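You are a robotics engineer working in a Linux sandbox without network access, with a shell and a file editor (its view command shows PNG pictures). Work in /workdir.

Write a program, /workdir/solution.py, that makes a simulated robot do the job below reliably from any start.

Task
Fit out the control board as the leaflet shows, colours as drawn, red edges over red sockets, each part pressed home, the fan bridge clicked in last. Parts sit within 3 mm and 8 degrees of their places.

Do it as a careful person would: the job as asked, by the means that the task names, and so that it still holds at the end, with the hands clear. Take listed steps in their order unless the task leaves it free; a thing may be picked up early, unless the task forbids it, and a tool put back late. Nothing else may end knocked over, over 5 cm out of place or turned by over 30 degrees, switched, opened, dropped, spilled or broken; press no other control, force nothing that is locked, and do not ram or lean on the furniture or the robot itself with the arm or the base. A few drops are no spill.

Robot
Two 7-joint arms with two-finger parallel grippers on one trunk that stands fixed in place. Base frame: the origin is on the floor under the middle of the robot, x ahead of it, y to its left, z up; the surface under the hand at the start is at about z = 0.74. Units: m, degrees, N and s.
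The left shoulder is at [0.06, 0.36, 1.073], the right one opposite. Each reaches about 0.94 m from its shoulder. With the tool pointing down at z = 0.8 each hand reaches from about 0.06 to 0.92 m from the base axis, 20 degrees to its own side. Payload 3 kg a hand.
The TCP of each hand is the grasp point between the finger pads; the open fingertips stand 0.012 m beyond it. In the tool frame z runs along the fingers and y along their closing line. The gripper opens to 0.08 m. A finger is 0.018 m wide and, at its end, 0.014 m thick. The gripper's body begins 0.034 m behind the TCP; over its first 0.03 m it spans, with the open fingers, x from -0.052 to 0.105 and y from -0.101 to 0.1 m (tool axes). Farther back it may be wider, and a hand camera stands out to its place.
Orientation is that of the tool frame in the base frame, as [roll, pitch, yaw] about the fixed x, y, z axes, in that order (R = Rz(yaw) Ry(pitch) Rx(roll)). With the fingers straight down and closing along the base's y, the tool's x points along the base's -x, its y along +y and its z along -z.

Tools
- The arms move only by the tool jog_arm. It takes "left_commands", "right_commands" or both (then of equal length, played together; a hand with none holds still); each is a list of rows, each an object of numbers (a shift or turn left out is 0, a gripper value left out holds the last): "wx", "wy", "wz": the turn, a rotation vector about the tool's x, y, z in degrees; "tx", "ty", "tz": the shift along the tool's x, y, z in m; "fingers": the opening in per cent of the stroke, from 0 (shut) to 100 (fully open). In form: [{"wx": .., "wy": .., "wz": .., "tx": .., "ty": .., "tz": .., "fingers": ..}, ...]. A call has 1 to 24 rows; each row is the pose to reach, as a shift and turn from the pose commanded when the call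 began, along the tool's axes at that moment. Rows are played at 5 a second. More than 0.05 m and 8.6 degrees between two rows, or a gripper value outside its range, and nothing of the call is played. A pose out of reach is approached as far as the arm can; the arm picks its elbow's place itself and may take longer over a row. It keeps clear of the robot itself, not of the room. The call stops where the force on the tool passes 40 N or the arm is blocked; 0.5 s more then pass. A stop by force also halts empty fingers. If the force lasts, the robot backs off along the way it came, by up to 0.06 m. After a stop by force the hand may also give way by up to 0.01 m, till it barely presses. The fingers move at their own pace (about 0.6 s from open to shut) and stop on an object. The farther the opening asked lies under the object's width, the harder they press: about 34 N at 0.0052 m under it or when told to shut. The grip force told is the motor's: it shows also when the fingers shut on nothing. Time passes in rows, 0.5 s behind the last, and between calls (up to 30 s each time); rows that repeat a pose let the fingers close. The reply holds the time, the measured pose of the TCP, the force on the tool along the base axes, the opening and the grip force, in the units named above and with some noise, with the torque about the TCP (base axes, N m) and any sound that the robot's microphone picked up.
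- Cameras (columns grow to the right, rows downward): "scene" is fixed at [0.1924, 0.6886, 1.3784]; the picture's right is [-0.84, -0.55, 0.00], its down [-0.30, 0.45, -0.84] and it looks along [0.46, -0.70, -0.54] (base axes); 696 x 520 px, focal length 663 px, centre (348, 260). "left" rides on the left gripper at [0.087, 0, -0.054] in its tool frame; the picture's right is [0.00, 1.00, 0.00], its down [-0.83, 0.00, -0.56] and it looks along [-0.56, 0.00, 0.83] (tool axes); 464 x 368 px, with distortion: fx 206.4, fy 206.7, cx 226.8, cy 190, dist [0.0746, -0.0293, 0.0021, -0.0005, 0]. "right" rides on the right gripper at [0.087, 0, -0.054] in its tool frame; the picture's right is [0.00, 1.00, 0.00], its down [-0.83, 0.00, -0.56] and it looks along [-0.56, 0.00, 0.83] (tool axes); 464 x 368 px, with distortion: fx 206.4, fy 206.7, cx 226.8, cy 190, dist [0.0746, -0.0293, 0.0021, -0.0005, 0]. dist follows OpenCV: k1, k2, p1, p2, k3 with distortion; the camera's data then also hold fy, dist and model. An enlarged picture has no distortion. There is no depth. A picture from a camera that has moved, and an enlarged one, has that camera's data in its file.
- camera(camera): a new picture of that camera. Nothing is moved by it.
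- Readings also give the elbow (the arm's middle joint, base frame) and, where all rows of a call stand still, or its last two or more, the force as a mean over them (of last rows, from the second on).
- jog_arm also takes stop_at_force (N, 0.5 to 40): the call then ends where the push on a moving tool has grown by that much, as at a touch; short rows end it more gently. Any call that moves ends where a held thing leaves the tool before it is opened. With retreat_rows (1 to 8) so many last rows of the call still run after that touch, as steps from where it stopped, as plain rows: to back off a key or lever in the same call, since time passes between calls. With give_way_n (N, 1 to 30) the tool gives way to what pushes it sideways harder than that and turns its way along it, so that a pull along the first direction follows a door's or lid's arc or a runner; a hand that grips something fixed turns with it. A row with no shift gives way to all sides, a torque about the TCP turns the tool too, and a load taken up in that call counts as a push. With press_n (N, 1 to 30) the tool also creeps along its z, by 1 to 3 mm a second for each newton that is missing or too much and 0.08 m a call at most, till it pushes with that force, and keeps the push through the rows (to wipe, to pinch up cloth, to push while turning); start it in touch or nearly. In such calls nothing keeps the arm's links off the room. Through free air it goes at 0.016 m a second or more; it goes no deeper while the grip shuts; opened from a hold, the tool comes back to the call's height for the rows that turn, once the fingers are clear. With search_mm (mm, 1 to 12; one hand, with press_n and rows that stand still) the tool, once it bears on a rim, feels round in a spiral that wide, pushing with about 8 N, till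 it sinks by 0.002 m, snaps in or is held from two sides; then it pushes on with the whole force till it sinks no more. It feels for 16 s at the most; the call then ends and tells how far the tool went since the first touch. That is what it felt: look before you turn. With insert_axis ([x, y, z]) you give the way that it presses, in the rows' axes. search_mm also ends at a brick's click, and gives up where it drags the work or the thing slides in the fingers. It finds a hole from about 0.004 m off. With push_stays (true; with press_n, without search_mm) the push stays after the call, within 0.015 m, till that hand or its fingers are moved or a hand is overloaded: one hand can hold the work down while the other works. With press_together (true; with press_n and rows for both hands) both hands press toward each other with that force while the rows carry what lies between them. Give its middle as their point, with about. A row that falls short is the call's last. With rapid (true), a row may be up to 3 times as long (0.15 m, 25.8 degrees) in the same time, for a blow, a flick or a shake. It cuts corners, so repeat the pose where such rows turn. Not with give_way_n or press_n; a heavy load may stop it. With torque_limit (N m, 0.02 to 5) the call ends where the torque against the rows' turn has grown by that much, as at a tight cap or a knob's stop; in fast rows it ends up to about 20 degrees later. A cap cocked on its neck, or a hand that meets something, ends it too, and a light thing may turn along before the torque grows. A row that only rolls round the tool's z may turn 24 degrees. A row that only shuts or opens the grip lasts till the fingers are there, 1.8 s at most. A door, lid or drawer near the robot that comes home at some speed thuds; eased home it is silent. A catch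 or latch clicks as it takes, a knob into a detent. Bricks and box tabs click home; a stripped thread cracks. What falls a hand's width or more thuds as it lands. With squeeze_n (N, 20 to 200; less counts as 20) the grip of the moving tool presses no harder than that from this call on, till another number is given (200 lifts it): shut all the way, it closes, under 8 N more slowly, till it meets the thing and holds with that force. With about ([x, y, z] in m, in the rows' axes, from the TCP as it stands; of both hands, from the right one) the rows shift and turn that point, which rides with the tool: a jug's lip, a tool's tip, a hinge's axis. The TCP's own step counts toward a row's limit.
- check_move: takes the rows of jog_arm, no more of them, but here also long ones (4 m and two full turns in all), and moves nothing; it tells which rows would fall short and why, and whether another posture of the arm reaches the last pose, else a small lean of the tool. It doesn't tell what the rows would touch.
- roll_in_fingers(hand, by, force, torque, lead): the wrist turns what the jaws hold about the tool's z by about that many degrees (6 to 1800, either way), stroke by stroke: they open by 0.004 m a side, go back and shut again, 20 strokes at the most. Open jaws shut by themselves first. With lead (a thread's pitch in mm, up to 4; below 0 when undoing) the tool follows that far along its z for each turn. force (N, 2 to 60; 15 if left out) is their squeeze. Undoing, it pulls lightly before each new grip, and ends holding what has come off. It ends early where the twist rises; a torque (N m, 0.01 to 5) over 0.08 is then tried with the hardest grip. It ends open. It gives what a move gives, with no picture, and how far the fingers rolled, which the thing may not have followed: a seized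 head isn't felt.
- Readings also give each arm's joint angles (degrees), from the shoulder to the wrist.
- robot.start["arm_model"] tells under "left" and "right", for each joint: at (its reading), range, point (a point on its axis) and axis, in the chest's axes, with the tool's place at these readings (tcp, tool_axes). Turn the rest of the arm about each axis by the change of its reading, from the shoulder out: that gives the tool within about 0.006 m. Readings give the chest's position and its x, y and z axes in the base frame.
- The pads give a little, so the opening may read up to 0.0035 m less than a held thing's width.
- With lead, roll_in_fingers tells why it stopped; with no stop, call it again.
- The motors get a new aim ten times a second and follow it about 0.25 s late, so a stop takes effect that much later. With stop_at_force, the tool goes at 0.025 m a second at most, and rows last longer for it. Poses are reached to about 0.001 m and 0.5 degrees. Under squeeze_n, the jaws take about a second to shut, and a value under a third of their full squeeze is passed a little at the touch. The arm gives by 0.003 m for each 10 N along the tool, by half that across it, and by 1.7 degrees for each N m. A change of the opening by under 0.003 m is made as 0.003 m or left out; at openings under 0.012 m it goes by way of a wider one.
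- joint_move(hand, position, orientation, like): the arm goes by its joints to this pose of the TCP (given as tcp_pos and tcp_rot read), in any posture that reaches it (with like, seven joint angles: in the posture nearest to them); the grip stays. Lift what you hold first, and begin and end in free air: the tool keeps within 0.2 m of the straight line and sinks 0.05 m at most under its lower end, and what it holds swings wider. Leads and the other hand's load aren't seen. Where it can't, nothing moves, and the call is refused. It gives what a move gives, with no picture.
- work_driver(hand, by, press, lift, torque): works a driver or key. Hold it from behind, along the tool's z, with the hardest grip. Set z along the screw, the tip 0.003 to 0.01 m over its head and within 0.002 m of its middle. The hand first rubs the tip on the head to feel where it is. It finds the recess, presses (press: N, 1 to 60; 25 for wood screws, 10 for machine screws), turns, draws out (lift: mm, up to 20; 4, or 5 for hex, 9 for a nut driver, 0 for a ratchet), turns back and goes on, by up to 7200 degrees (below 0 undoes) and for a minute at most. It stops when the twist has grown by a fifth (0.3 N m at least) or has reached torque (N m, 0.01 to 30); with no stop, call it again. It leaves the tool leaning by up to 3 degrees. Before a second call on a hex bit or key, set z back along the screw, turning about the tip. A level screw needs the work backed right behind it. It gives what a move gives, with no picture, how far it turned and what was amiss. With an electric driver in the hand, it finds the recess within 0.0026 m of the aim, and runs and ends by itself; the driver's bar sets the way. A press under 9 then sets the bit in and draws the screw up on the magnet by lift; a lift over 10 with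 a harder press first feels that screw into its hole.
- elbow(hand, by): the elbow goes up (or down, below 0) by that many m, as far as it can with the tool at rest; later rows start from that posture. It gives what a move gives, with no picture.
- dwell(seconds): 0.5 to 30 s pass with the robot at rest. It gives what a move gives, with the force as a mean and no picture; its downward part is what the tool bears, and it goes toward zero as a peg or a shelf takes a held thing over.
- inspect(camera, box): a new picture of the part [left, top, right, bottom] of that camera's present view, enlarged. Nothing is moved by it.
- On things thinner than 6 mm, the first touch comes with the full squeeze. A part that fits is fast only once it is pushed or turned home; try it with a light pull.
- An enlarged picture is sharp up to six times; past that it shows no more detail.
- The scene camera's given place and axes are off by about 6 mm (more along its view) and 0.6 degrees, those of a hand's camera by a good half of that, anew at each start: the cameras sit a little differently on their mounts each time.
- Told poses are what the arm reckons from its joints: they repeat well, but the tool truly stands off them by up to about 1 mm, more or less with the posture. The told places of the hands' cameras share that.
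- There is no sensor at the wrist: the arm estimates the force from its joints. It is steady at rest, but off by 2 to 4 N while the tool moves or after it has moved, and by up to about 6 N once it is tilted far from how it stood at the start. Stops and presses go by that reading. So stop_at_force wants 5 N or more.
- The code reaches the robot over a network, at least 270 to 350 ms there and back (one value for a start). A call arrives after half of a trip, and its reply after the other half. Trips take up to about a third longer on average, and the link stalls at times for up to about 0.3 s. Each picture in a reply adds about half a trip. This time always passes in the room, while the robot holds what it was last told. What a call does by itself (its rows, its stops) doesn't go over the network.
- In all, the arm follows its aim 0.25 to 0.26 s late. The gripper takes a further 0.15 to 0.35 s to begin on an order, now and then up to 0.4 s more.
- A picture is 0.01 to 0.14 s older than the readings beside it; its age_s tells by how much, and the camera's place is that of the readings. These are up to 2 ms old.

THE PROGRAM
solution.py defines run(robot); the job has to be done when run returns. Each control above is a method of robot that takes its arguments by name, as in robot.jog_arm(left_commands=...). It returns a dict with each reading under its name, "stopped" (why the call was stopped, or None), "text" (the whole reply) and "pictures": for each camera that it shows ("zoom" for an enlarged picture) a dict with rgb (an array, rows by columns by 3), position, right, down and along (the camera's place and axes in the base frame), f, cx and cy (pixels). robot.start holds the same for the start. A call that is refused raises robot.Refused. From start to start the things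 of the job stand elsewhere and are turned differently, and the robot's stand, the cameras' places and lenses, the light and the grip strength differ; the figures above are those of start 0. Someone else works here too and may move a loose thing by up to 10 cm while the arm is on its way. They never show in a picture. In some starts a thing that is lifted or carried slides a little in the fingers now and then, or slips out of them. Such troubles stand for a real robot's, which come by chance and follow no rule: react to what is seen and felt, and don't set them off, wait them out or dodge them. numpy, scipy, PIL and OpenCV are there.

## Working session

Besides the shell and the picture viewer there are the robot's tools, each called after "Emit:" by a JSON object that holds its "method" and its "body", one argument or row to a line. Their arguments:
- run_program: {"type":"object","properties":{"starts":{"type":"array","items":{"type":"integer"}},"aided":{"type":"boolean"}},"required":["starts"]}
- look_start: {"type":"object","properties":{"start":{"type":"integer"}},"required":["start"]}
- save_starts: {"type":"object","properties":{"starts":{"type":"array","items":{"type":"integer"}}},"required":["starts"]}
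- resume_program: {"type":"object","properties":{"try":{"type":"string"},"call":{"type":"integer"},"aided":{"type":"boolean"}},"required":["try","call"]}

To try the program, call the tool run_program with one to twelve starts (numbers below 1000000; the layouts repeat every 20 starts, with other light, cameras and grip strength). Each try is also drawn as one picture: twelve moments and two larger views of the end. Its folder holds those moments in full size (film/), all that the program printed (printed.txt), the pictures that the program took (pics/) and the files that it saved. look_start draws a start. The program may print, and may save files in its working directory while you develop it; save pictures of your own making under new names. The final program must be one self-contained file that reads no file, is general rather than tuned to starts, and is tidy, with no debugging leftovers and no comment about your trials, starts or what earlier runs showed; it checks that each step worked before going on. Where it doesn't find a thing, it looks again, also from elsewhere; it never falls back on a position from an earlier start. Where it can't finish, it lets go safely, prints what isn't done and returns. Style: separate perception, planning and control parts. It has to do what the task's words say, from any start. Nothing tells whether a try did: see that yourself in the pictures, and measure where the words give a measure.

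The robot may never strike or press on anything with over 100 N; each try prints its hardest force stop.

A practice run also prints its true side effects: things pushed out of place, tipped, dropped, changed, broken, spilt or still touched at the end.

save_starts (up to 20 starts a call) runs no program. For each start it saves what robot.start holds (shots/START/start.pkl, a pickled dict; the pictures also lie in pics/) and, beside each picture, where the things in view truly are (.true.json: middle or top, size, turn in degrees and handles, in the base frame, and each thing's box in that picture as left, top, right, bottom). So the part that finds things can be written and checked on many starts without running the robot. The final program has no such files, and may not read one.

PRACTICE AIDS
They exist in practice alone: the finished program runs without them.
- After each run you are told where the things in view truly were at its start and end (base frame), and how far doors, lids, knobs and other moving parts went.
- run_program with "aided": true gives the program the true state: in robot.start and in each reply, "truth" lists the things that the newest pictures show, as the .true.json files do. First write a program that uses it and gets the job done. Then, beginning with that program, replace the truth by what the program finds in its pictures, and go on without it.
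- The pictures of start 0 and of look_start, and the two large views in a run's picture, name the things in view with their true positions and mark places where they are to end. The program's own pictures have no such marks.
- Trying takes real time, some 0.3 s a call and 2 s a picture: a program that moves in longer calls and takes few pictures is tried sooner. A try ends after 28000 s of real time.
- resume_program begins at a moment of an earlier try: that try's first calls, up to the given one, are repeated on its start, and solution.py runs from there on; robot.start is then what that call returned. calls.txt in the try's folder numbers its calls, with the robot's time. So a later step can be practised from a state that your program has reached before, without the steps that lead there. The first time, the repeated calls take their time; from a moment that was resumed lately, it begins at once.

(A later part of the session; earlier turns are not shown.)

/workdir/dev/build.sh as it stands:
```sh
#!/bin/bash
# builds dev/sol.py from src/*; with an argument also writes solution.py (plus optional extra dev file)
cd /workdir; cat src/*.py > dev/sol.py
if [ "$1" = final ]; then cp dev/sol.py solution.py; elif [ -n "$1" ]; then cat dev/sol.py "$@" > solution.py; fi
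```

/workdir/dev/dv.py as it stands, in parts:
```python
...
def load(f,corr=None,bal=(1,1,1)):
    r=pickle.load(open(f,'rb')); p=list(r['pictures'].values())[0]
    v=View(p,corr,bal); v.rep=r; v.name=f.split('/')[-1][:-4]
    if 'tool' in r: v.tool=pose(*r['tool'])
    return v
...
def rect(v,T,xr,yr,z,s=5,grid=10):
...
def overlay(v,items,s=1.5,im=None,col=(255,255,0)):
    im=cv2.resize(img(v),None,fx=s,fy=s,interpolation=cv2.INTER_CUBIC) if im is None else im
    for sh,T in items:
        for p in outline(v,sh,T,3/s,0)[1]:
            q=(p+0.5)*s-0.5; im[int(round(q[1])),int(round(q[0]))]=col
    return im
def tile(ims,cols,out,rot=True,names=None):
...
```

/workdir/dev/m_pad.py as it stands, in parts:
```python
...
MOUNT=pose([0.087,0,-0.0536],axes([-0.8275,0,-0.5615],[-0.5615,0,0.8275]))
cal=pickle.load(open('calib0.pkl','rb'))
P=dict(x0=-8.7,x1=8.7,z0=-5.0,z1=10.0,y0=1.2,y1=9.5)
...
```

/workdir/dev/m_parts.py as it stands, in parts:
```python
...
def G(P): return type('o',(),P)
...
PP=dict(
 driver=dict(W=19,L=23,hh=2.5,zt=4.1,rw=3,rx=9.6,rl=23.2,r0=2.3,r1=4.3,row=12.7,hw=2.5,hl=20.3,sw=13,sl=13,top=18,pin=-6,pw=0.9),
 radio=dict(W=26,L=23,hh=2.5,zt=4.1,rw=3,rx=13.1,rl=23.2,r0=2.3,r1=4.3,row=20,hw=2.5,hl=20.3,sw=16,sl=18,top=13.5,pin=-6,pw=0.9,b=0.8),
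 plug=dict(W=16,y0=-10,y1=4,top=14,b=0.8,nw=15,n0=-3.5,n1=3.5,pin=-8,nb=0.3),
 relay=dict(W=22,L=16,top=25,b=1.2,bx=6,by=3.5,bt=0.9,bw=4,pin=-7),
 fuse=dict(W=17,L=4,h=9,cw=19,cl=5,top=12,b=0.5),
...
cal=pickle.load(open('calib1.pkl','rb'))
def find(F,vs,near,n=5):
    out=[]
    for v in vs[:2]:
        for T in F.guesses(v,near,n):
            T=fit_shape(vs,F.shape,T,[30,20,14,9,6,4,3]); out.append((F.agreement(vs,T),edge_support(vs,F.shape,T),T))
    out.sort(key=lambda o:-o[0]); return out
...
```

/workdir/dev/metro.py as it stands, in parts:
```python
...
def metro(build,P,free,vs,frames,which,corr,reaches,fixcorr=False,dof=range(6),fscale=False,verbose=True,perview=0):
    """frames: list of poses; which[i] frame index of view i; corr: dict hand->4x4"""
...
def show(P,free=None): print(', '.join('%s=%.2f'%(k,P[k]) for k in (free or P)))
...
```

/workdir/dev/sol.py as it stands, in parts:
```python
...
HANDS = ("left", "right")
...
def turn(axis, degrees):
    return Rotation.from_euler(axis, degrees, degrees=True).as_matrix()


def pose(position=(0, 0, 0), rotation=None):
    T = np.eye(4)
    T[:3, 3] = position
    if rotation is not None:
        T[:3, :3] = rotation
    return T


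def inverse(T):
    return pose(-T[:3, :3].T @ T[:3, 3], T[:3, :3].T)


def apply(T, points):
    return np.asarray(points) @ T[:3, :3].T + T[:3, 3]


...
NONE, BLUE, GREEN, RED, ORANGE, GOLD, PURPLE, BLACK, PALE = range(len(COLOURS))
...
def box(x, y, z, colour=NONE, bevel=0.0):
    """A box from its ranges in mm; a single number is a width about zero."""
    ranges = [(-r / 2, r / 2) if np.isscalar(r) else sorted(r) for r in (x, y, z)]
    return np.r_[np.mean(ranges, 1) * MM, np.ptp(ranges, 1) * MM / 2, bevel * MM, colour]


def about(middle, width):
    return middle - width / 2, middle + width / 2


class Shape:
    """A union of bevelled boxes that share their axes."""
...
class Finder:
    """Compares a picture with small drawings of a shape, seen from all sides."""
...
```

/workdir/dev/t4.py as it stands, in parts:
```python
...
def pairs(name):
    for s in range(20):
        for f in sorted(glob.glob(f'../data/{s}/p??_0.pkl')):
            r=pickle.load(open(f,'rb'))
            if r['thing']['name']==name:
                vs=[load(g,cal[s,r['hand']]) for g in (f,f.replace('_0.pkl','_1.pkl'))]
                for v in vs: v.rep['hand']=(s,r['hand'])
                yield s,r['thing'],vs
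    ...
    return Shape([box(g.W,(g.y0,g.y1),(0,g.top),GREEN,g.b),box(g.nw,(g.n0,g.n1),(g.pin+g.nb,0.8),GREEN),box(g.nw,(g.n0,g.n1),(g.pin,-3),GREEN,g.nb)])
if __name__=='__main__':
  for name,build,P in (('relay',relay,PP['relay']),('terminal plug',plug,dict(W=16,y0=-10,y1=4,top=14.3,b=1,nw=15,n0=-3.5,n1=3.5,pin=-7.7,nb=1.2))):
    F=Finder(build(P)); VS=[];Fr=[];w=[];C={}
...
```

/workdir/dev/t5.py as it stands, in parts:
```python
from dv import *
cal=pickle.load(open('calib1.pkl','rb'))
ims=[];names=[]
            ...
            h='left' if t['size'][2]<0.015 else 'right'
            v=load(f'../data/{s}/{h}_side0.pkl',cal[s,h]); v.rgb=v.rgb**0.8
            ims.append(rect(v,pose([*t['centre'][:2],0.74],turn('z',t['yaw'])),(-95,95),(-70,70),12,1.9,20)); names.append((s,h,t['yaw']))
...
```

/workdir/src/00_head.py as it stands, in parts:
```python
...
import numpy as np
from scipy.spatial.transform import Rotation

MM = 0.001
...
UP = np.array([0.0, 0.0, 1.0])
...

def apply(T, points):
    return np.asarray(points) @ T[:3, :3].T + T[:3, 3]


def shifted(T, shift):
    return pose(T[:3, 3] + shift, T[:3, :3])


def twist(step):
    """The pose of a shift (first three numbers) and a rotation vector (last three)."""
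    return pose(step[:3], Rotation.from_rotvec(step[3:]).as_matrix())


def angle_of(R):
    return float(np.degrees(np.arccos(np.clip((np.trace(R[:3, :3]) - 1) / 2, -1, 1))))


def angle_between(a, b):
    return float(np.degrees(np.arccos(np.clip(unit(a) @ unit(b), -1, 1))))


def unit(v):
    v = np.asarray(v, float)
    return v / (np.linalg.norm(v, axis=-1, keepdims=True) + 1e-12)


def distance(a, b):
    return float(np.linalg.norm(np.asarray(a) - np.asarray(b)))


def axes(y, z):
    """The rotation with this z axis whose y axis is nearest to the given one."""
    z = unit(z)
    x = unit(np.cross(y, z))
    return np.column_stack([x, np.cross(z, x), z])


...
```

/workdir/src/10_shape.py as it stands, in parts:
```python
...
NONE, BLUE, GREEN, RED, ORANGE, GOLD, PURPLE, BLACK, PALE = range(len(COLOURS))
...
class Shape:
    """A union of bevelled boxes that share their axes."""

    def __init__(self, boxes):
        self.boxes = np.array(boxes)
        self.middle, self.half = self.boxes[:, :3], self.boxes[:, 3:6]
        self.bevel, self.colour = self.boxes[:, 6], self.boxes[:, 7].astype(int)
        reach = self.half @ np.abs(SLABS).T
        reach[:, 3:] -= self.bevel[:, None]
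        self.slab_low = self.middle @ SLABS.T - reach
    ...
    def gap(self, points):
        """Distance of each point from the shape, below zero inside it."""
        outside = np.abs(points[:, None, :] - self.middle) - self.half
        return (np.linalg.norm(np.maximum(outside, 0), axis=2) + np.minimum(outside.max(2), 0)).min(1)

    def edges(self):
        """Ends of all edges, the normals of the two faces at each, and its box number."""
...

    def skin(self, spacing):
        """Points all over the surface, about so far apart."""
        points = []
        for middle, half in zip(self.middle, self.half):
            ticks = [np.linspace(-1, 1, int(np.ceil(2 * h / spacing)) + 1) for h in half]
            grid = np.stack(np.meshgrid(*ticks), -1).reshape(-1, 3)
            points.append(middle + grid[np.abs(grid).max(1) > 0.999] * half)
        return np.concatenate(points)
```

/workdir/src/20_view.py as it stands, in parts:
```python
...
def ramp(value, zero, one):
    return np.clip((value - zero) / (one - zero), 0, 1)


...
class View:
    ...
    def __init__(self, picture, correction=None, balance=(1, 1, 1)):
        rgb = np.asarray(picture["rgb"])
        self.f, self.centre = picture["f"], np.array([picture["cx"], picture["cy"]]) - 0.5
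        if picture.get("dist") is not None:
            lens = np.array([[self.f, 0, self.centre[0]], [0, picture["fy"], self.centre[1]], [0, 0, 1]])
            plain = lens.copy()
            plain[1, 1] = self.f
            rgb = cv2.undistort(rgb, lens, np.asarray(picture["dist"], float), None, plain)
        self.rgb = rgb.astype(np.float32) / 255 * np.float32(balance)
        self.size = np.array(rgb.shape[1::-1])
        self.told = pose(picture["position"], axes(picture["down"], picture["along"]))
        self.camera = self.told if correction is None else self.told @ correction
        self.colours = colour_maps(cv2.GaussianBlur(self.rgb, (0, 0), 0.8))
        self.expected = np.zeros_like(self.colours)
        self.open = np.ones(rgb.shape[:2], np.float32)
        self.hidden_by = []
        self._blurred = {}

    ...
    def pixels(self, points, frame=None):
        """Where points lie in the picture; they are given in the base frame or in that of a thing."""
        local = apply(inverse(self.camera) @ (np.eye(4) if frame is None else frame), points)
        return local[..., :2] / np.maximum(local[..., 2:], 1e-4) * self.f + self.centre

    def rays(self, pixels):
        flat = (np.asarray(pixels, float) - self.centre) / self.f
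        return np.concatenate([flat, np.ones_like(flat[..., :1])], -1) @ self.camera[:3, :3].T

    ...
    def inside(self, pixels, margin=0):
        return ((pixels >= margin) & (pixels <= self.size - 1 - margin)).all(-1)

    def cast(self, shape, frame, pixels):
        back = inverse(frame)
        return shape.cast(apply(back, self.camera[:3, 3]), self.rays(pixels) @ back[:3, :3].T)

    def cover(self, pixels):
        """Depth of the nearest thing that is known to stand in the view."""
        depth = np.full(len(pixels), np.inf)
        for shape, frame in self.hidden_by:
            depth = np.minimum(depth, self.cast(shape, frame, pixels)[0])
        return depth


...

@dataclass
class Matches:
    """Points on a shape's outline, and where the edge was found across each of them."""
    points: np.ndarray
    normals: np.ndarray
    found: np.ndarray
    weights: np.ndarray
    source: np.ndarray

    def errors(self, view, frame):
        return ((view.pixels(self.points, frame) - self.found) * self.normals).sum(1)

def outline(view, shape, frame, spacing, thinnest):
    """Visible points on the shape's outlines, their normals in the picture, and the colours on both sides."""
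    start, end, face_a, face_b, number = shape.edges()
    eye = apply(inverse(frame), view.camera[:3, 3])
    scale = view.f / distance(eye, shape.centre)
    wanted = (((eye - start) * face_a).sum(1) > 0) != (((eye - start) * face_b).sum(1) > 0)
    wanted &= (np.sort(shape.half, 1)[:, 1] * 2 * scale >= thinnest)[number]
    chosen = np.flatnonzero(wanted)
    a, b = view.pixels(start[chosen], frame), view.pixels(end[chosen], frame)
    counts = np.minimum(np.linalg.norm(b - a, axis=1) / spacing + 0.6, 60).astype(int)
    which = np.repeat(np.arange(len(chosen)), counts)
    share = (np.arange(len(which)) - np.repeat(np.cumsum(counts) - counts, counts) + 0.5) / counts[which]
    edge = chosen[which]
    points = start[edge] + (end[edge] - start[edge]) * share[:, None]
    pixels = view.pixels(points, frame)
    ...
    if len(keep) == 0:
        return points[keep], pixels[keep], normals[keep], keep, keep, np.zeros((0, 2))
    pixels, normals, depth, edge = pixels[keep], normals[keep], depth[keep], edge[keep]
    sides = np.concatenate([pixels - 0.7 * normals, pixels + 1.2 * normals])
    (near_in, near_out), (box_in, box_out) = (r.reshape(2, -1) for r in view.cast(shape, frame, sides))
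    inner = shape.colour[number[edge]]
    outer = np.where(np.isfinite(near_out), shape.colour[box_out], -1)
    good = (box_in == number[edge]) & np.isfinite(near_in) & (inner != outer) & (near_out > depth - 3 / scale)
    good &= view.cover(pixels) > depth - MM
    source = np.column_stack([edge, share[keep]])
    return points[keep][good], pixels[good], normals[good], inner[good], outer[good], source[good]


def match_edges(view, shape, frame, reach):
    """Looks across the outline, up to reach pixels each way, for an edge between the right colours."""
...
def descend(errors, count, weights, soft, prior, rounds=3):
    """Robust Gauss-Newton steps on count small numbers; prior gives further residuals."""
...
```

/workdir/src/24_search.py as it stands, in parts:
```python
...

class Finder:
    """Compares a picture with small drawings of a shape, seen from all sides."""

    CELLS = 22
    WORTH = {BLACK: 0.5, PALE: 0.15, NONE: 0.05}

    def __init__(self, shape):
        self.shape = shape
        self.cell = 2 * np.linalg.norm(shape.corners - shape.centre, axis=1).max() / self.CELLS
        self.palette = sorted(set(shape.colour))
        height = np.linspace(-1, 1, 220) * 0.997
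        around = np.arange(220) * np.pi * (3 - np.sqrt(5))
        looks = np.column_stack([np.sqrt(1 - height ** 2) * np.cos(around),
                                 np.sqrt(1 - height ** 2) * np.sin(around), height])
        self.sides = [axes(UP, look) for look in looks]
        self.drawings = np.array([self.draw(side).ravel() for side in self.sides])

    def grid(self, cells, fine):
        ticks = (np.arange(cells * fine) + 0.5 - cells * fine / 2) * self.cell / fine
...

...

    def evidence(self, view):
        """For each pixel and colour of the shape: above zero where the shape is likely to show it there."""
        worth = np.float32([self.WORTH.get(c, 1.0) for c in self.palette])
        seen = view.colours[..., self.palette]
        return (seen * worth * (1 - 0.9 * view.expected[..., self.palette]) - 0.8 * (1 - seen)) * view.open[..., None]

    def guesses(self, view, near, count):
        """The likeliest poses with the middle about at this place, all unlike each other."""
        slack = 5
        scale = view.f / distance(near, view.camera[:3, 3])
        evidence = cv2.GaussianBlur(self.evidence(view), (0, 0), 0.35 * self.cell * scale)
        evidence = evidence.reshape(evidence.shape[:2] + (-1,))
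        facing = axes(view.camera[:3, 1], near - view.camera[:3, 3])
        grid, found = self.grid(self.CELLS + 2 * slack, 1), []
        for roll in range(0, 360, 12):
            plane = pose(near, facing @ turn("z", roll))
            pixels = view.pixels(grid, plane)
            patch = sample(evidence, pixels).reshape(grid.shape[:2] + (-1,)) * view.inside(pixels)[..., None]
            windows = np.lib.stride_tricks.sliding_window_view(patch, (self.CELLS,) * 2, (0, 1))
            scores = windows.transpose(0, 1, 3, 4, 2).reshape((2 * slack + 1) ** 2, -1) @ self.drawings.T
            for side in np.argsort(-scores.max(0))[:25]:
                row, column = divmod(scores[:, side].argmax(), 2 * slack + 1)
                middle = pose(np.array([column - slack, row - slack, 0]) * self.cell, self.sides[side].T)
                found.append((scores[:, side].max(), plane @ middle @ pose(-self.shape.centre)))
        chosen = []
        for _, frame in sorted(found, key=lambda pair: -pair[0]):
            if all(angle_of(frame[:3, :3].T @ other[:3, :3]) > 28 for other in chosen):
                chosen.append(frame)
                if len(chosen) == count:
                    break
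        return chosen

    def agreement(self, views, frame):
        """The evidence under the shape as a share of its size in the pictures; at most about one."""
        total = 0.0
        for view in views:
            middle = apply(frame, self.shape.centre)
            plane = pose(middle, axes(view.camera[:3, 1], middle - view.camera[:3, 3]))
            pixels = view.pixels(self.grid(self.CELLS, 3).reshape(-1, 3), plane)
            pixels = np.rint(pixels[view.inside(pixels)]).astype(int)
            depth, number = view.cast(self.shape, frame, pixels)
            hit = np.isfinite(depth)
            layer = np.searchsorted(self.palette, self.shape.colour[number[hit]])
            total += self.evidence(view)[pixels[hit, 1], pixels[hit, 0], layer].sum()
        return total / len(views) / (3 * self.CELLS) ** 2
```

View /workdir/v/a.png

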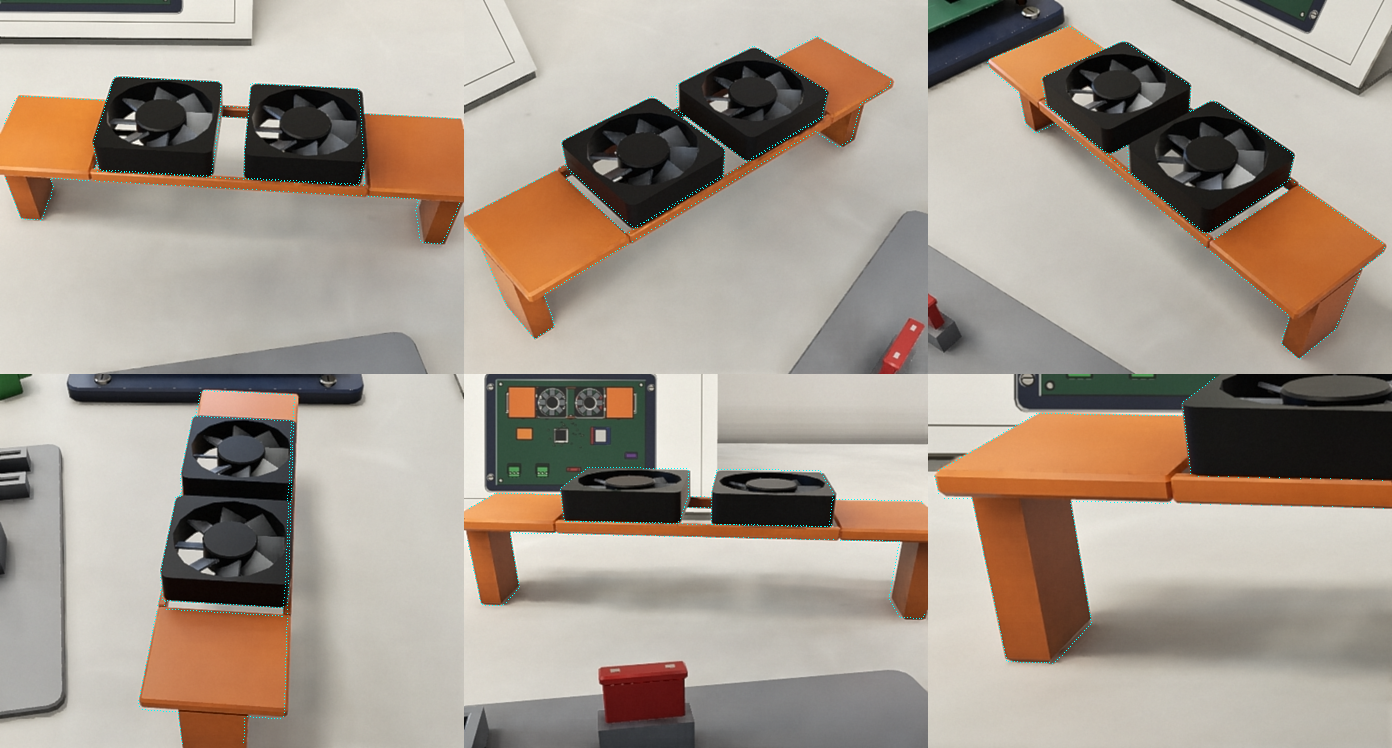

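View /workdir/v/b.png

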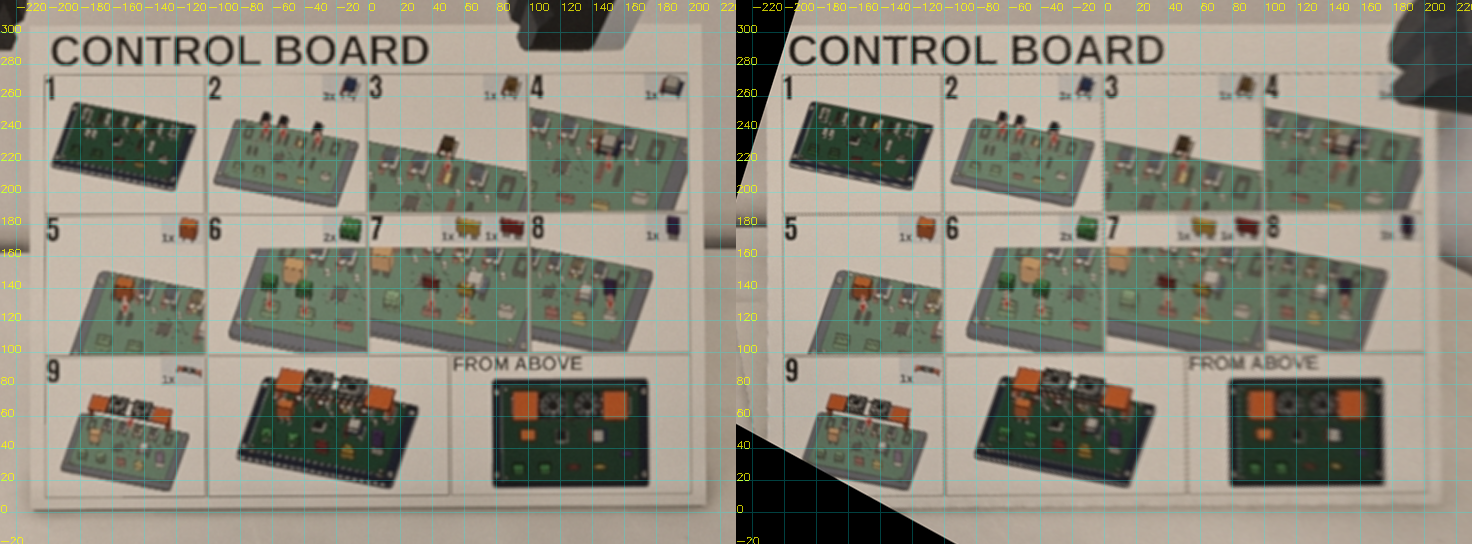

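```bash
cd /workdir/dev; cat > t7.py <<'E'
from m_parts import *
from t4 import plug as plug2
def L(pat):
    vs=[load(f) for f in sorted(glob.glob('../runs/007_start4/'+pat))]
    for v in vs: v.camera=v.told@cal[4,v.rep['hand']]
    return vs
T=pickle.load(open('../data/4/truth.pkl','rb'))
tr={}
for t in T.values(): tr.setdefault(t['name'],[]).append(t)
C={h:cal[4,h] for h in HANDS}
def bridge(P):
    g=G(P); B=[]
    for k,lx,ly,lw,ll,fx in ((-1,g.lx,g.ly,g.lw,g.ll,g.fx),(1,g.lx2,g.ly2,g.lw2,g.ll2,g.fx2)):
        B+=[box((k*g.e0,k*g.e1),g.L,(g.z0,g.z1),ORANGE,0.5),box(2*g.e0,(k*g.r0,k*g.L/2),(g.z0,g.z1),ORANGE,0.5),
            box(about(k*fx,g.fw),about(g.fy,g.fl),(g.z1,g.top),BLACK,0.8),box(about(k*lx,lw),about(ly,ll),(g.lz,g.z0),ORANGE,0.3)]
    return Shape(B)
vs=L('br*.pkl'); t=tr['fan bridge'][0]; P=dict(PP['bridge'],ly=0,ly2=0,lx2=80,lw2=8,ll2=20,fx2=24,fy=0,lz=0,z0=32)
F=[pose([*t['centre'][:2],0.74],turn('z',t['yaw']))]
P,F,_=metro(bridge,P,[],vs,F,[0]*len(vs),C,[12,10,8,8,6,6,4,4],fixcorr=True,perview=2,dof=[0,1,5])
P,F,_=metro(bridge,P,list(P),vs,F,[0]*len(vs),C,[6,4,4,3,3,3,2,2],fixcorr=True,dof=[0,1,5],perview=2); show(P)
vs=[]
for f in sorted(glob.glob(f'../runs/003_start0/plug_*.pkl')):
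    v=load(f); v.rep['hand']='left'; v.camera=v.told@cal[0,'left']; vs.append(v)
P=dict(W=16,y0=-10,y1=4,top=14.3,b=1,nw=14.4,n0=-3.5,n1=3.5,pin=-7.7,nb=1.2); Fi=Finder(plug2(P)); T=find(Fi,vs,np.array([0.538,-0.042,0.747]))[0][2]
P,Fr,_=metro(plug2,P,list(P),vs,[T],[0]*6,{'left':cal[0,'left']},[6,5,4,4,3,3,3,3,2,2,2],fixcorr=True,perview=0.8); show(P)
ims=[overlay(v,[(plug2(P),Fr[0])],1.0) for v in vs[:3]]
tile(ims,3,'b')
import m_board
Pb,Fb,Cb=pickle.load(open('board_fit.pkl','rb')); show(Pb)
vs=L('bd*.pkl')
ims=[]
for v in vs:
    v.camera=v.told@Cb['right']; p=v.pixels(np.array([-0.076,-0.049,0.026]),Fb[0])
    if v.inside(p,30): v.rgb=v.rgb**0.7; ims.append(rect(v,Fb[0],(-92,-60),(-62,-34),26.4,9,4)); print(v.name,apply(inverse(Fb[0]),v.camera[:3,3])*1000,v.f)
tile(ims,5,'a',rot=False)
E
python t7.py
```

```text
4 1760 med err 0.76 fs [1.0]
4 1764 med err 0.74 fs [1.0]
2 1759 med err 0.19 fs [1.0]
2 1756 med err 0.19 fs [1.0]
e0=47.03, e1=83.77, L=41.89, z0=31.84, z1=35.45, r0=18.23, fx=24.95, fw=40.15, fl=40.22, top=46.05, lx=79.82, lw=8.13, ll=20.10, ly=0.11, ly2=-0.08, lx2=80.00, lw2=8.14, ll2=19.83, fx2=25.07, fy=0.00, lz=0.50
2 717 med err 0.06 fs [1.0]
2 716 med err 0.06 fs [1.0]
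2 716 med err 0.06 fs [1.0]
W=15.61, y0=-10.31, y1=3.95, top=13.99, b=0.70, nw=14.01, n0=-3.12, n1=3.48, pin=-7.98, nb=0.98
zp=18.00, W=199.77, D=139.60, BW=228.97, BD=159.23, zb=7.11, dx0=-48.06, dx1=-16.08, dx2=15.98, dx3=48.01, dy=40.18, dg=12.81, sw=5.65, sl=23.39, sh=7.41, bx=80.06, by=40.19, bw=14.61, bl=26.55, bh=7.73, rx=-62.06, ry=-1.82, rg=11.99, rw=5.58, rl=15.35, rh=8.79, ax=40.03, ay=-3.81, ag=20.04, ux=81.05, uy=-29.82, uw=16.56, ul=9.08, uh=12.78, p0=-75.63, p1=-37.55, py=-48.78, pw=17.79, pl=10.88, ph=8.40, wy=-42.30, wh=11.67, wt=1.24, ww=17.60, f0=4.07, f1=42.09, fy=-48.82, fw=19.08, fl=5.73, fh=8.97, slot=2.00, fslot=2.00
bd02 [ -55.8  -124.24  111.17] 576.7
bd06 [-118.09  -73.03  111.26] 573.4
bd10 [  9.45 -76.91 111.17] 576.7
bd14 [-18.97  -1.29 111.3 ] 576.7
```

View /workdir/v/a.png

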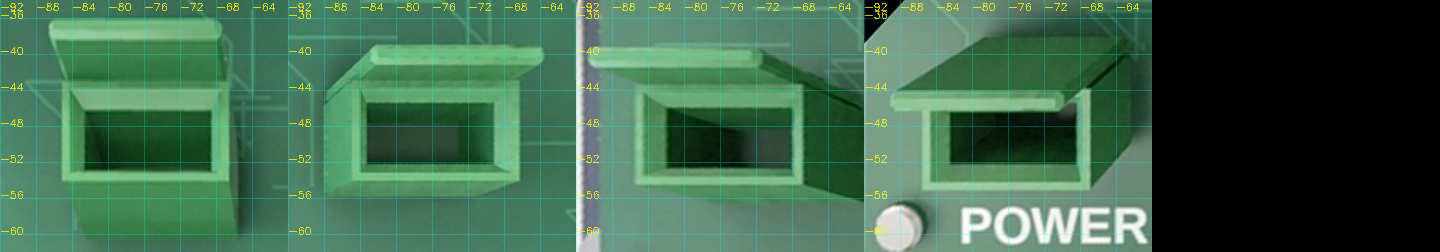

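```bash
cd /workdir && python - <<'E'
s=open('src/00_head.py').read()
s=s.replace("from scipy.spatial.transform import Rotation","from scipy.spatial import ConvexHull\nfrom scipy.spatial.transform import Rotation")
s=s.replace('''def apply(T, points):
    return np.asarray(points) @ T[:3, :3].T + T[:3, 3]
''','''def apply(T, points):
    """Points moved by a pose, or by each of a stack of poses."""
    if T.ndim == 3:
        return np.asarray(points) @ T[:, :3, :3].transpose(0, 2, 1) + T[:, None, :3, 3]
    return np.asarray(points) @ T[:3, :3].T + T[:3, 3]
''')
s=s.replace('''def angle_of(R):''','''def step_of(T):
    return np.r_[T[:3, 3], Rotation.from_matrix(T[:3, :3]).as_rotvec()]


def backed(T, by):
    """A tool's pose drawn back along its own fingers."""
    return T @ pose([0, 0, -by])


def angle_of(R):''')
open('src/00_head.py','w').write(s)
s=open('src/10_shape.py').read()
s=s.replace('''    def skin(self, spacing):''','''    def ways_down(self):
        """The directions that can point down while the shape rests on a level surface."""
        planes = ConvexHull(self.corners).equations
        feet = self.centre - planes[:, :3] * (planes[:, :3] @ self.centre + planes[:, 3])[:, None]
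        return planes[(feet @ planes[:, :3].T + planes[:, 3]).max(1) < 1e-6, :3]

    def skin(self, spacing):''')
s=s.replace('''        outside = np.abs(points[:, None, :] - self.middle) - self.half
        return (np.linalg.norm(np.maximum(outside, 0), axis=2) + np.minimum(outside.max(2), 0)).min(1)
''','''        x, y, z = (np.abs(points[..., k, None] - self.middle[:, k]) - self.half[:, k] for k in range(3))
        outside = np.sqrt(np.maximum(x, 0) ** 2 + np.maximum(y, 0) ** 2 + np.maximum(z, 0) ** 2)
        return (outside + np.minimum(np.maximum(np.maximum(x, y), z), 0)).min(-1)
''')
s=s.replace('''    """A union of bevelled boxes that share their axes."""''','''    """A union of bevelled boxes that share their axes; boxes without a colour show no edges."""''')
open('src/10_shape.py','w').write(s)
E
cat > src/12_things.py <<'E'


@dataclass(eq=False)
class Kind:
    """A kind of part. Its frame has z up and lies where the part meets the rim of its socket."""
    name: str
    shape: Shape
    colour: int
    holds: list
    tops: list
    either_way: bool


def module(row, width, colour, body):
    """A small circuit board with a red edge on two rows of pins."""
    pins = [box(about(side * row / 2, 0.82), about((n - 3.5) * 2.54, 0.82), (-6.1, 0), GOLD)
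            for side in (-1, 1) for n in range(8)]
    return Shape([body, box((3.4 - width / 2, width / 2), 22.9, (2.45, 3.9), colour),
                  box((-0.1 - width / 2, 3.4 - width / 2), 23.1, (2.35, 4.1), RED),
                  box(about(-row / 2, 2.4), 19, (0, 2.45), RED),
                  box(about(row / 2, 2.4), 19, (0, 2.45), BLACK)] + pins)


def driver(name, colour):
    sink = box(12.85, 12.85, (3.9, 17.4), colour)
    return Kind(name, module(12.75, 18.7, PALE, sink), colour, [sink, box(18.8, 23, (2.4, 4))], [(0, 7)], False)


def radio():
    can = box(16.1, 18.1, (3.9, 13.35), PALE, 0.9)
    return Kind("radio module", module(20, 25.9, BLUE, can), BLUE,
                [can, box(26, 23, (2.4, 4))], [(0, 5.5), (1, 5.5)], False)


def relay():
    body = box(22.05, 16, (0, 24), ORANGE, 1.15)
    blades = [box(about(x, 0.75), about(y, 4.2), (-7.9, 0), GOLD) for x in (-6, 6) for y in (-3.25, 3.25)]
    return Kind("relay", Shape([body] + blades), ORANGE, [body], [(1, 12), (0, 12)], True)


def plug():
    body, nose = box(15.6, (-10.5, 3.8), (0, 14), GREEN, 0.7), box(14, 6.6, (-7, 0.7), GREEN)
    tip = box(14, 6.6, (-8, -3), GREEN, 1)
    return Kind("terminal plug", Shape([body, nose, tip]), GREEN, [body, nose], [(0, 4), (1, 7)], False)


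def fuse(name, colour):
    body, cap = box(17.9, 3.95, (0, 10), colour, 0.3), box(19.2, 5.25, (10, 12.7), colour, 0.6)
    blades = [box(about(x, 5.2), 0.7, (-6.5, 0)) for x in (-4.7, 4.7)]
    return Kind(name, Shape([body, cap] + blades), colour,
                [box(19.2, 5.25, (4, 12.7)), body], [(0, 2.5), (1, 2.5)], True)


def stick():
    body = box(17.05, 8, (0, 30.4), PURPLE, 1.55)
    return Kind("firmware stick", Shape([body, box(12, 4.5, (-10.5, 0))]), PURPLE, [body], [(1, 16), (0, 16)], True)


def bridge():
    boxes = []
    for side in (-1, 1):
        boxes += [box((side * 47, side * 83.8), 41.9, (25.9, 29.5), ORANGE, 0.5),
                  box(94, (side * 18.2, side * 20.95), (25.9, 29.5), ORANGE, 0.5),
                  box(about(side * 25, 40.1), 40.1, (29.5, 40), BLACK, 0.8),
                  box(about(side * 80, 8.1), 20, (-6, 25.9), ORANGE, 0.3)]
    ends = [box((side * 48, side * 74), 41.9, (25.9, 29.5)) for side in (-1, 1)]
    return Kind("fan bridge", Shape(boxes), ORANGE, [box(90, 41.9, (25.9, 40))] + ends, [(1, 21)], True)


BLUE_DRIVER, GOLD_DRIVER = driver("blue stepper driver", BLUE), driver("gold stepper driver", GOLD)
RED_FUSE, YELLOW_FUSE = fuse("red fuse", RED), fuse("yellow fuse", GOLD)
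RADIO, RELAY, PLUG, STICK, BRIDGE = radio(), relay(), plug(), stick(), bridge()
STEPS = [BLUE_DRIVER] * 3 + [GOLD_DRIVER, RADIO, RELAY, PLUG, PLUG, YELLOW_FUSE, RED_FUSE, STICK, BRIDGE]

PCB_TOP = 18.0
SOCKET_HEIGHT = {"driver": 7.4, "radio": 7.4, "relay": 8.8, "plug": 8.8, "fuse": 9.0, "stick": 12.8, "bridge": 7.7}
BOARD_SOCKETS = ([("driver", x, 40) for x in (-48, -16, 16, 48)] + [("radio", 40, -4), ("relay", -62, -2)]
                 + [("plug", x, -49) for x in (-76, -38)] + [("fuse", x, -49) for x in (4, 42)]
                 + [("stick", 81, -30), ("bridge", 0, 40)])
HOLDER_SOCKETS = {
    "left": [("driver", -52, 28), ("plug", 0, 28), ("driver", 52, 28),
             ("driver", -52, -28), ("plug", 0, -28), ("relay", 52, -28)],
    "right": [("radio", -52, 28), ("fuse", 0, 28), ("fuse", -52, -28), ("driver", 0, -28), ("stick", 52, -28)]}


def socket_boxes(name, x, y, floor, colour=NONE):
    pieces = {"driver": [(-6.38, 5.65, 23.4, RED), (6.38, 5.65, 23.4, BLACK)],
              "radio": [(-10, 5.65, 23.4, RED), (10, 5.65, 23.4, BLACK)],
              "relay": [(-6, 5.6, 15.35, BLACK), (6, 5.6, 15.35, BLACK)],
              "bridge": [(-80, 14.6, 26.55, BLACK), (80, 14.6, 26.55, BLACK)],
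              "plug": [(0, 18.2, 11, NONE)], "fuse": [(0, 19.1, 5.7, colour)], "stick": [(0, 16.6, 9.1, NONE)]}
    return [box(about(x + offset, width), about(y, length), (floor, floor + SOCKET_HEIGHT[name]), paint)
            for offset, width, length, paint in pieces[name]]


def board_shape(fuse_colours=(NONE, NONE)):
    boxes = [box(229.5, 159.5, (0, 7.3), BLUE, 1.5), box(190, 130, (7.3, PCB_TOP - 1.6)),
             box(199.8, 139.8, (PCB_TOP - 1.6, PCB_TOP), GREEN)]
    paints = iter(fuse_colours)
    for name, x, y in BOARD_SOCKETS:
        boxes += socket_boxes(name, x, y, PCB_TOP, next(paints) if name == "fuse" else NONE)
        if name == "plug":
            boxes.append(box(about(x, 18.2), about(y + 6.5, 1.8), (PCB_TOP, PCB_TOP + 13.8)))
    return Shape(boxes)


def holder_shape(side):
    return Shape([box(160, 110, (0, 4))] + [b for s in HOLDER_SOCKETS[side] for b in socket_boxes(*s, 4)])


LEAFLET = Shape([box(424, (-2, 305), (-8, 1))])
LEAFLET_LEAN = pose(rotation=turn("x", 60))
LEAFLET_PICTURES = [(-188, -114, 212, 246), (-84, -16, 204, 234), (4, 96, 192, 214), (104, 186, 192, 230),
                    (-168, -106, 104, 138), (-66, -4, 114, 160), (4, 96, 110, 160), (104, 156, 110, 152),
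                    (-178, -122, 28, 50), (-62, 14, 32, 58), (86, 168, 22, 54)]

MOUNT = pose([0.087, 0, -0.0536], axes([-0.8275, 0, -0.5615], [-0.5615, 0, 0.8275]))
STROKE, FINGERTIP = 0.08, 0.0122
PALM = Shape([box(42, 202, (-60, -34)), box(62, 206, (-100, -60)), box((-52, -20), 42, (-72, -42)),
              box((78, 108), 30, (-80, -47)), box((30, 80), 16, (-96, -62))])


def fingers(opening):
    near = opening / MM / 2
    return Shape([box(width, (side * (near + inner), side * (near + outer)), reach) for side in (-1, 1)
                  for width, inner, outer, reach in ((17.6, 0, 14, (-6, 12.2)), (19, 7, 19, (-14, -6)),
                                                     (21, 11, 26, (-34, -14)))])


def pads(opening):
    """The black finger pads, as far as they show the hand's camera clean edges."""
    near = opening / MM / 2
    return Shape([box(width, (side * (near + inner), side * (near + outer)), reach, colour) for side in (-1, 1)
                  for width, inner, outer, reach, colour in ((17.4, 2, 9.46, (-5.2, 10.05), BLACK),
                                                             (17.6, -0.5, 2, (-5.4, 11), NONE),
                                                             (19, 7.6, 22, (-30, -4.8), NONE))])
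E
python - <<'E'
s=open('/workdir/src/20_view.py').read()
s=s.replace('''    def cover(self, pixels):''','''    def silhouette(self, shape, frame, grow=0.0):
        """For each pixel, the number of the last box of the shape that covers it, or -1."""
        numbers = np.full(self.open.shape, -1, np.int32)
        signs = np.array(list(itertools.product((-1, -0.5, 0, 0.5, 1), repeat=3)))
        to_camera = inverse(self.camera) @ frame
        for number, (middle, half) in enumerate(zip(shape.middle, shape.half)):
            points = middle + signs * (half + grow)
            points = points[apply(to_camera, points)[:, 2] > 0.015]
            if len(points) > 2:
                cv2.fillConvexPoly(numbers, cv2.convexHull(np.rint(self.pixels(points, frame)).astype(np.int32)), number)
        return numbers

    def expect(self, shape, frame, grow, any_colour):
        """Notes a known thing, so that its colours are not taken for those of another."""
        numbers = self.silhouette(shape, frame)
        size = 2 * int(grow * self.f / distance(apply(frame, shape.centre), self.camera[:3, 3]) + 1.5) + 1
        for colour in [None] if any_colour else set(shape.colour):
            mask = (numbers >= 0) & ((colour is None) | (shape.colour[numbers] == colour))
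            mask = cv2.dilate(mask.astype(np.uint8), np.ones((size, size), np.uint8)) > 0
            self.expected[mask, slice(None) if colour in (None, NONE) else colour] = 1
        self.hidden_by.append((shape, frame))

    def block(self, shape, frame):
        """Notes a piece of the robot that hides what is behind it."""
        self.open[self.silhouette(shape, frame, 0.5 * MM) >= 0] = 0
        self.hidden_by.append((shape, frame))

    def cover(self, pixels):''')
s=s.replace('''        self.open = np.ones(rgb.shape[:2], np.float32)
''','''        self.open = self.rgb.any(2).astype(np.float32) if picture.get("dist") is not None else np.ones(
            rgb.shape[:2], np.float32)
''')
s=s.replace('''        for shape, frame in self.hidden_by:
            depth = np.minimum(depth, self.cast(shape, frame, pixels)[0])
        return depth''','''        rays = unit(self.rays(pixels))
        for shape, frame in self.hidden_by:
            near = np.linalg.norm(np.cross(rays, apply(frame, shape.centre) - self.camera[:3, 3]), axis=1) < shape.radius
            if near.any():
                depth[near] = np.minimum(depth[near], self.cast(shape, frame, pixels[near])[0])
        return depth''')
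s=s.replace('''    wanted &= (np.sort(shape.half, 1)[:, 1] * 2 * scale >= thinnest)[number]''','''    wanted &= ((np.sort(shape.half, 1)[:, 1] * 2 * scale >= thinnest) & (shape.colour != NONE))[number]''')
s=s.replace('''    good &= view.cover(pixels) > depth - MM''','''    good &= (outer != NONE) & (view.cover(pixels) > depth - 2 * MM)''')
open('/workdir/src/20_view.py','w').write(s)
E
cat > src/22_fit.py <<'E'


def fit_shape(views, shapes, frame, reaches, hold=None, play=0.0):
    """Moves a shape (or one for each view) till its outlines lie on the edges in all views.

    hold(frame) gives residuals to keep small; play is how far each camera may stand off its given place.
    Returns the pose, and the pose as each view sees it.
    """
    shapes = shapes if isinstance(shapes, list) else [shapes] * len(views)
    to_centre, radius = pose(shapes[0].centre), shapes[0].radius
    offsets = np.zeros((len(views), 3))
    spread = play * np.array([1, 1, 3])

    def moved(x):
        middle = frame @ to_centre @ twist(x[:6]) @ inverse(to_centre)
        nudges = offsets + x[6:].reshape(-1, 3) if play else offsets
        return middle, [shifted(middle, view.camera[:3, :3] @ n) for view, n in zip(views, nudges)], nudges

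    def errors(x):
        return np.concatenate([m.errors(view, T) for m, view, T in zip(matches, views, moved(x)[1])])

    def prior(x):
        middle, _, nudges = moved(x)
        return np.r_[x[:3] / (1.5 * MM), x[3:6] * radius / (1.5 * MM),
                     (nudges / spread).ravel() if play else [], [] if hold is None else hold(middle)]

    count = 6 + (offsets.size if play else 0)
    seen = [frame] * len(views)
    for reach in reaches:
        matches = [match_edges(view, shape, T, reach) for view, shape, T in zip(views, shapes, seen)]
        weights = np.concatenate([m.weights for m in matches])
        if weights.sum() < 1:
            break
        frame, seen, offsets = moved(descend(errors, count, weights, max(0.8, reach / 2.5), prior))
    return frame, seen


def held_near(expected, shift, degrees, frame_of_axes=None):
    """A hold for fit_shape: the spread of the shift and of the turn from a pose, along the axes of a frame."""
    along = np.eye(3) if frame_of_axes is None else frame_of_axes[:3, :3]

    def hold(frame):
        spin = Rotation.from_matrix(frame[:3, :3] @ expected[:3, :3].T).as_rotvec(degrees=True)
        return np.r_[(frame[:3, 3] - expected[:3, 3]) @ along / shift, spin @ along / degrees]
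    return hold


def edge_support(views, shape, seen, within=1.5):
    """The share of the outline that has an edge right on it."""
    hits = []
    for view, frame in zip(views, seen):
        matches = match_edges(view, shape, frame, 3)
        hits.append((np.abs(matches.errors(view, frame)) < within) * ramp(matches.weights, 0.02, 0.1))
    hits = np.concatenate(hits)
    return float(hits.sum() / (len(hits) + 5))
E
python - <<'E'
s=open('/workdir/src/24_search.py').read()
a=s.index('    def agreement(')
s=s[:a]+'''    def rate(self, views, frame, seen):
        """How well a pose explains the pictures."""
        found = wanted = 0.0
        for view, there in zip(views, seen):
            middle = apply(there, self.shape.centre)
            plane = pose(middle, axes(view.camera[:3, 1], middle - view.camera[:3, 3]))
            pixels = view.pixels(self.grid(self.CELLS, 3).reshape(-1, 3), plane)
            pixels = np.rint(pixels[view.inside(pixels)]).astype(int)
            depth, number = view.cast(self.shape, there, pixels)
            hit = np.isfinite(depth) & (view.cover(pixels) > depth - 2 * MM)
            layer = np.searchsorted(self.palette, self.shape.colour[number[hit]])
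            rows, columns = pixels[hit, 1], pixels[hit, 0]
            found += self.evidence(view, rows, columns)[np.arange(len(layer)), layer].sum()
            wanted += self.worth[layer].sum()
        support = edge_support(views, self.shape, seen)
        cover = found / len(views) / (3 * self.CELLS) ** 2
        return Match(frame, seen, support, found / (wanted + 1), cover + 0.25 * support)

    def refine(self, views, frame, reaches, hold=None, play=0.0):
        return self.rate(views, *fit_shape(views, self.shape, frame, reaches, hold, play))

    def search(self, views, near):
        """The pose that explains the views best."""
        tries = [self.refine(views, frame, (30, 20, 14, 9, 6), play=0.7 * MM)
                 for view in views for frame in self.guesses(view, near, 4)]
        tries.sort(key=lambda match: -match.score)
        tries = [self.refine(views, match.frame, (12, 8, 6, 4, 3, 2), play=0.7 * MM) for match in tries[:3]]
        return max(tries, key=lambda match: match.score)
'''
s=s.replace('''class Finder:''','''@dataclass
class Match:
    """A pose of a part, with the shares of its outline and of its colours that the pictures bear out."""
    frame: np.ndarray
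    seen: list
    support: float
    colour: float
    score: float


class Finder:''')
s=s.replace('''        self.palette = sorted(set(shape.colour))
''','''        self.palette = sorted(set(shape.colour))
        self.worth = np.float32([self.WORTH.get(colour, 1.0) for colour in self.palette])
''')
a=s.index('    def evidence('); b=s.index('    def guesses(')
s=s[:a]+'''    def evidence(self, view, rows=slice(None), columns=slice(None)):
        """For pixels and each colour of the shape: above zero where the shape is likely to show it there."""
        seen = view.colours[rows, columns][..., self.palette]
        fresh = 1 - 0.7 * view.expected[rows, columns][..., self.palette]
        return (seen * self.worth * fresh - 0.8 * (1 - seen)) * view.open[rows, columns][..., None]

'''+s[b:]
open('/workdir/src/24_search.py','w').write(s)
E
cd dev; ./build.sh; cat > t8.py <<'E'
from dv import *
from multiprocessing import Pool
cal=pickle.load(open('calib1.pkl','rb')); cal0=pickle.load(open('calib0.pkl','rb'))
KK={'stepper driver':[BLUE_DRIVER,GOLD_DRIVER],'terminal plug':[PLUG],'relay':[RELAY],'blade fuse':[RED_FUSE,YELLOW_FUSE],'firmware stick':[STICK],'radio module':[RADIO],'fan bridge':[BRIDGE]}
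FF={k:Finder(k.shape) for ks in KK.values() for k in ks}
BS=board_shape((RED,GOLD))
def balance(v):
    p=v.rgb.reshape(-1,3); s=1-p.min(1)/(p.max(1)+1e-3); p=p[(s<0.3)&(p.max(1)>0.3)]; m=np.median(p,0); return m.mean()/m
def one(s):
    cv2.setNumThreads(1); out=[]
    bal={h:balance(load(f'../data/{s}/{h}_side0.pkl')) for h in HANDS}
    for f in sorted(glob.glob(f'../data/{s}/p??_0.pkl')):
        r=pickle.load(open(f,'rb')); t=r['thing']; h=r['hand']
        vs=[load(g,cal[s,h],bal[h]) for g in (f,f.replace('_0.pkl','_1.pkl'))]
        for v in vs: v.expect(BS,cal0[s,h][1],1.5*MM,False); v.block(fingers(0.08),v.told@inverse(MOUNT))
        ks=KK[t['name']]; k=max(ks,key=lambda k:sum((v.colours[120:250,170:290,k.colour]*(1-v.expected[120:250,170:290,k.colour])).sum() for v in vs)*(3 if k.colour==BLUE else 1))
        t0=time.time(); m=FF[k].search(vs,np.array(t['centre'])+np.random.uniform(-4,4,3)*MM)
        e=(apply(m.frame,k.shape.centre)-t['centre'])*1000; tilt=angle_between(m.frame[:3,2],UP)
        out.append((s,f[-9:-6],k.name,t['tilt'],tilt,e,m.support,m.colour,m.frame,time.time()-t0,[overlay(v,[(k.shape,T)],0.6) for v,T in zip(vs,m.seen)]))
    return out
if __name__=='__main__':
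    R=[o for oo in Pool(2).map(one,range(20)) for o in oo]; pickle.dump([r[:10] for r in R],open('parts.pkl','wb'))
    for n in sorted(set(r[2] for r in R)):
        Q=[r for r in R if r[2]==n]; print(n,len(Q),'tilt err',np.percentile([abs(r[3]-r[4]) for r in Q],[50,90,100]),'pos',np.percentile([np.linalg.norm(r[5]) for r in Q],[50,90,100]),'sup',np.percentile([r[6] for r in Q],[0,10,50]),'col',np.percentile([r[7] for r in Q],[0,10,50]),'t %.1f'%np.mean([r[9] for r in Q]))
    bad=sorted(R,key=lambda r:-(abs(r[3]-r[4])/4+np.linalg.norm(r[5])/4+max(0,0.6-r[6])*6))[:12]
    tile([i for r in bad for i in r[10]],6,'a',names=[x for r in bad for x in (f'{r[0]} {r[1]} {r[3]} {r[4]:.0f}',f'{np.linalg.norm(r[5]):.1f} s{r[6]:.2f} c{r[7]:.2f}')])
E
time OMP_NUM_THREADS=1 OPENBLAS_NUM_THREADS=1 python t8.py
```

```text
blue stepper driver 60 tilt err [0.46 0.77 0.98] pos [1.66 2.36 3.72] sup [0.84 0.89 0.91] col [0.53 0.78 0.82] t 0.5
fan bridge 20 tilt err [0.15 0.3  0.56] pos [1.56 2.21 3.31] sup [0.8  0.83 0.92] col [0.81 0.83 0.86] t 0.4
firmware stick 20 tilt err [0.18 0.55 0.71] pos [1.61 2.41 2.66] sup [0.82 0.84 0.9 ] col [0.91 0.91 0.94] t 0.3
gold stepper driver 20 tilt err [0.66 0.82 0.89] pos [1.77 2.14 3.66] sup [0.75 0.88 0.91] col [0.67 0.72 0.79] t 0.5
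radio module 20 tilt err [0.35 0.5  0.62] pos [1.88 2.14 2.41] sup [0.76 0.85 0.92] col [0.48 0.7  0.75] t 0.5
red fuse 20 tilt err [0.64 0.91 0.97] pos [1.59 2.26 2.64] sup [0.91 0.91 0.92] col [0.92 0.92 0.94] t 0.3
relay 20 tilt err [0.26 0.53 0.8 ] pos [1.58 2.15 3.23] sup [0.82 0.84 0.89] col [0.84 0.87 0.91] t 0.4
terminal plug 40 tilt err [0.18 0.34 0.63] pos [1.53 2.26 3.58] sup [0.83 0.86 0.93] col [0.81 0.84 0.88] t 0.3
yellow fuse 20 tilt err [0.35 0.64 0.68] pos [1.56 2.55 2.57] sup [0.91 0.92 0.94] col [0.87 0.89 0.9 ] t 0.3
real	1m4.531s
user	1m54.334s
sys	0m1.075s
```

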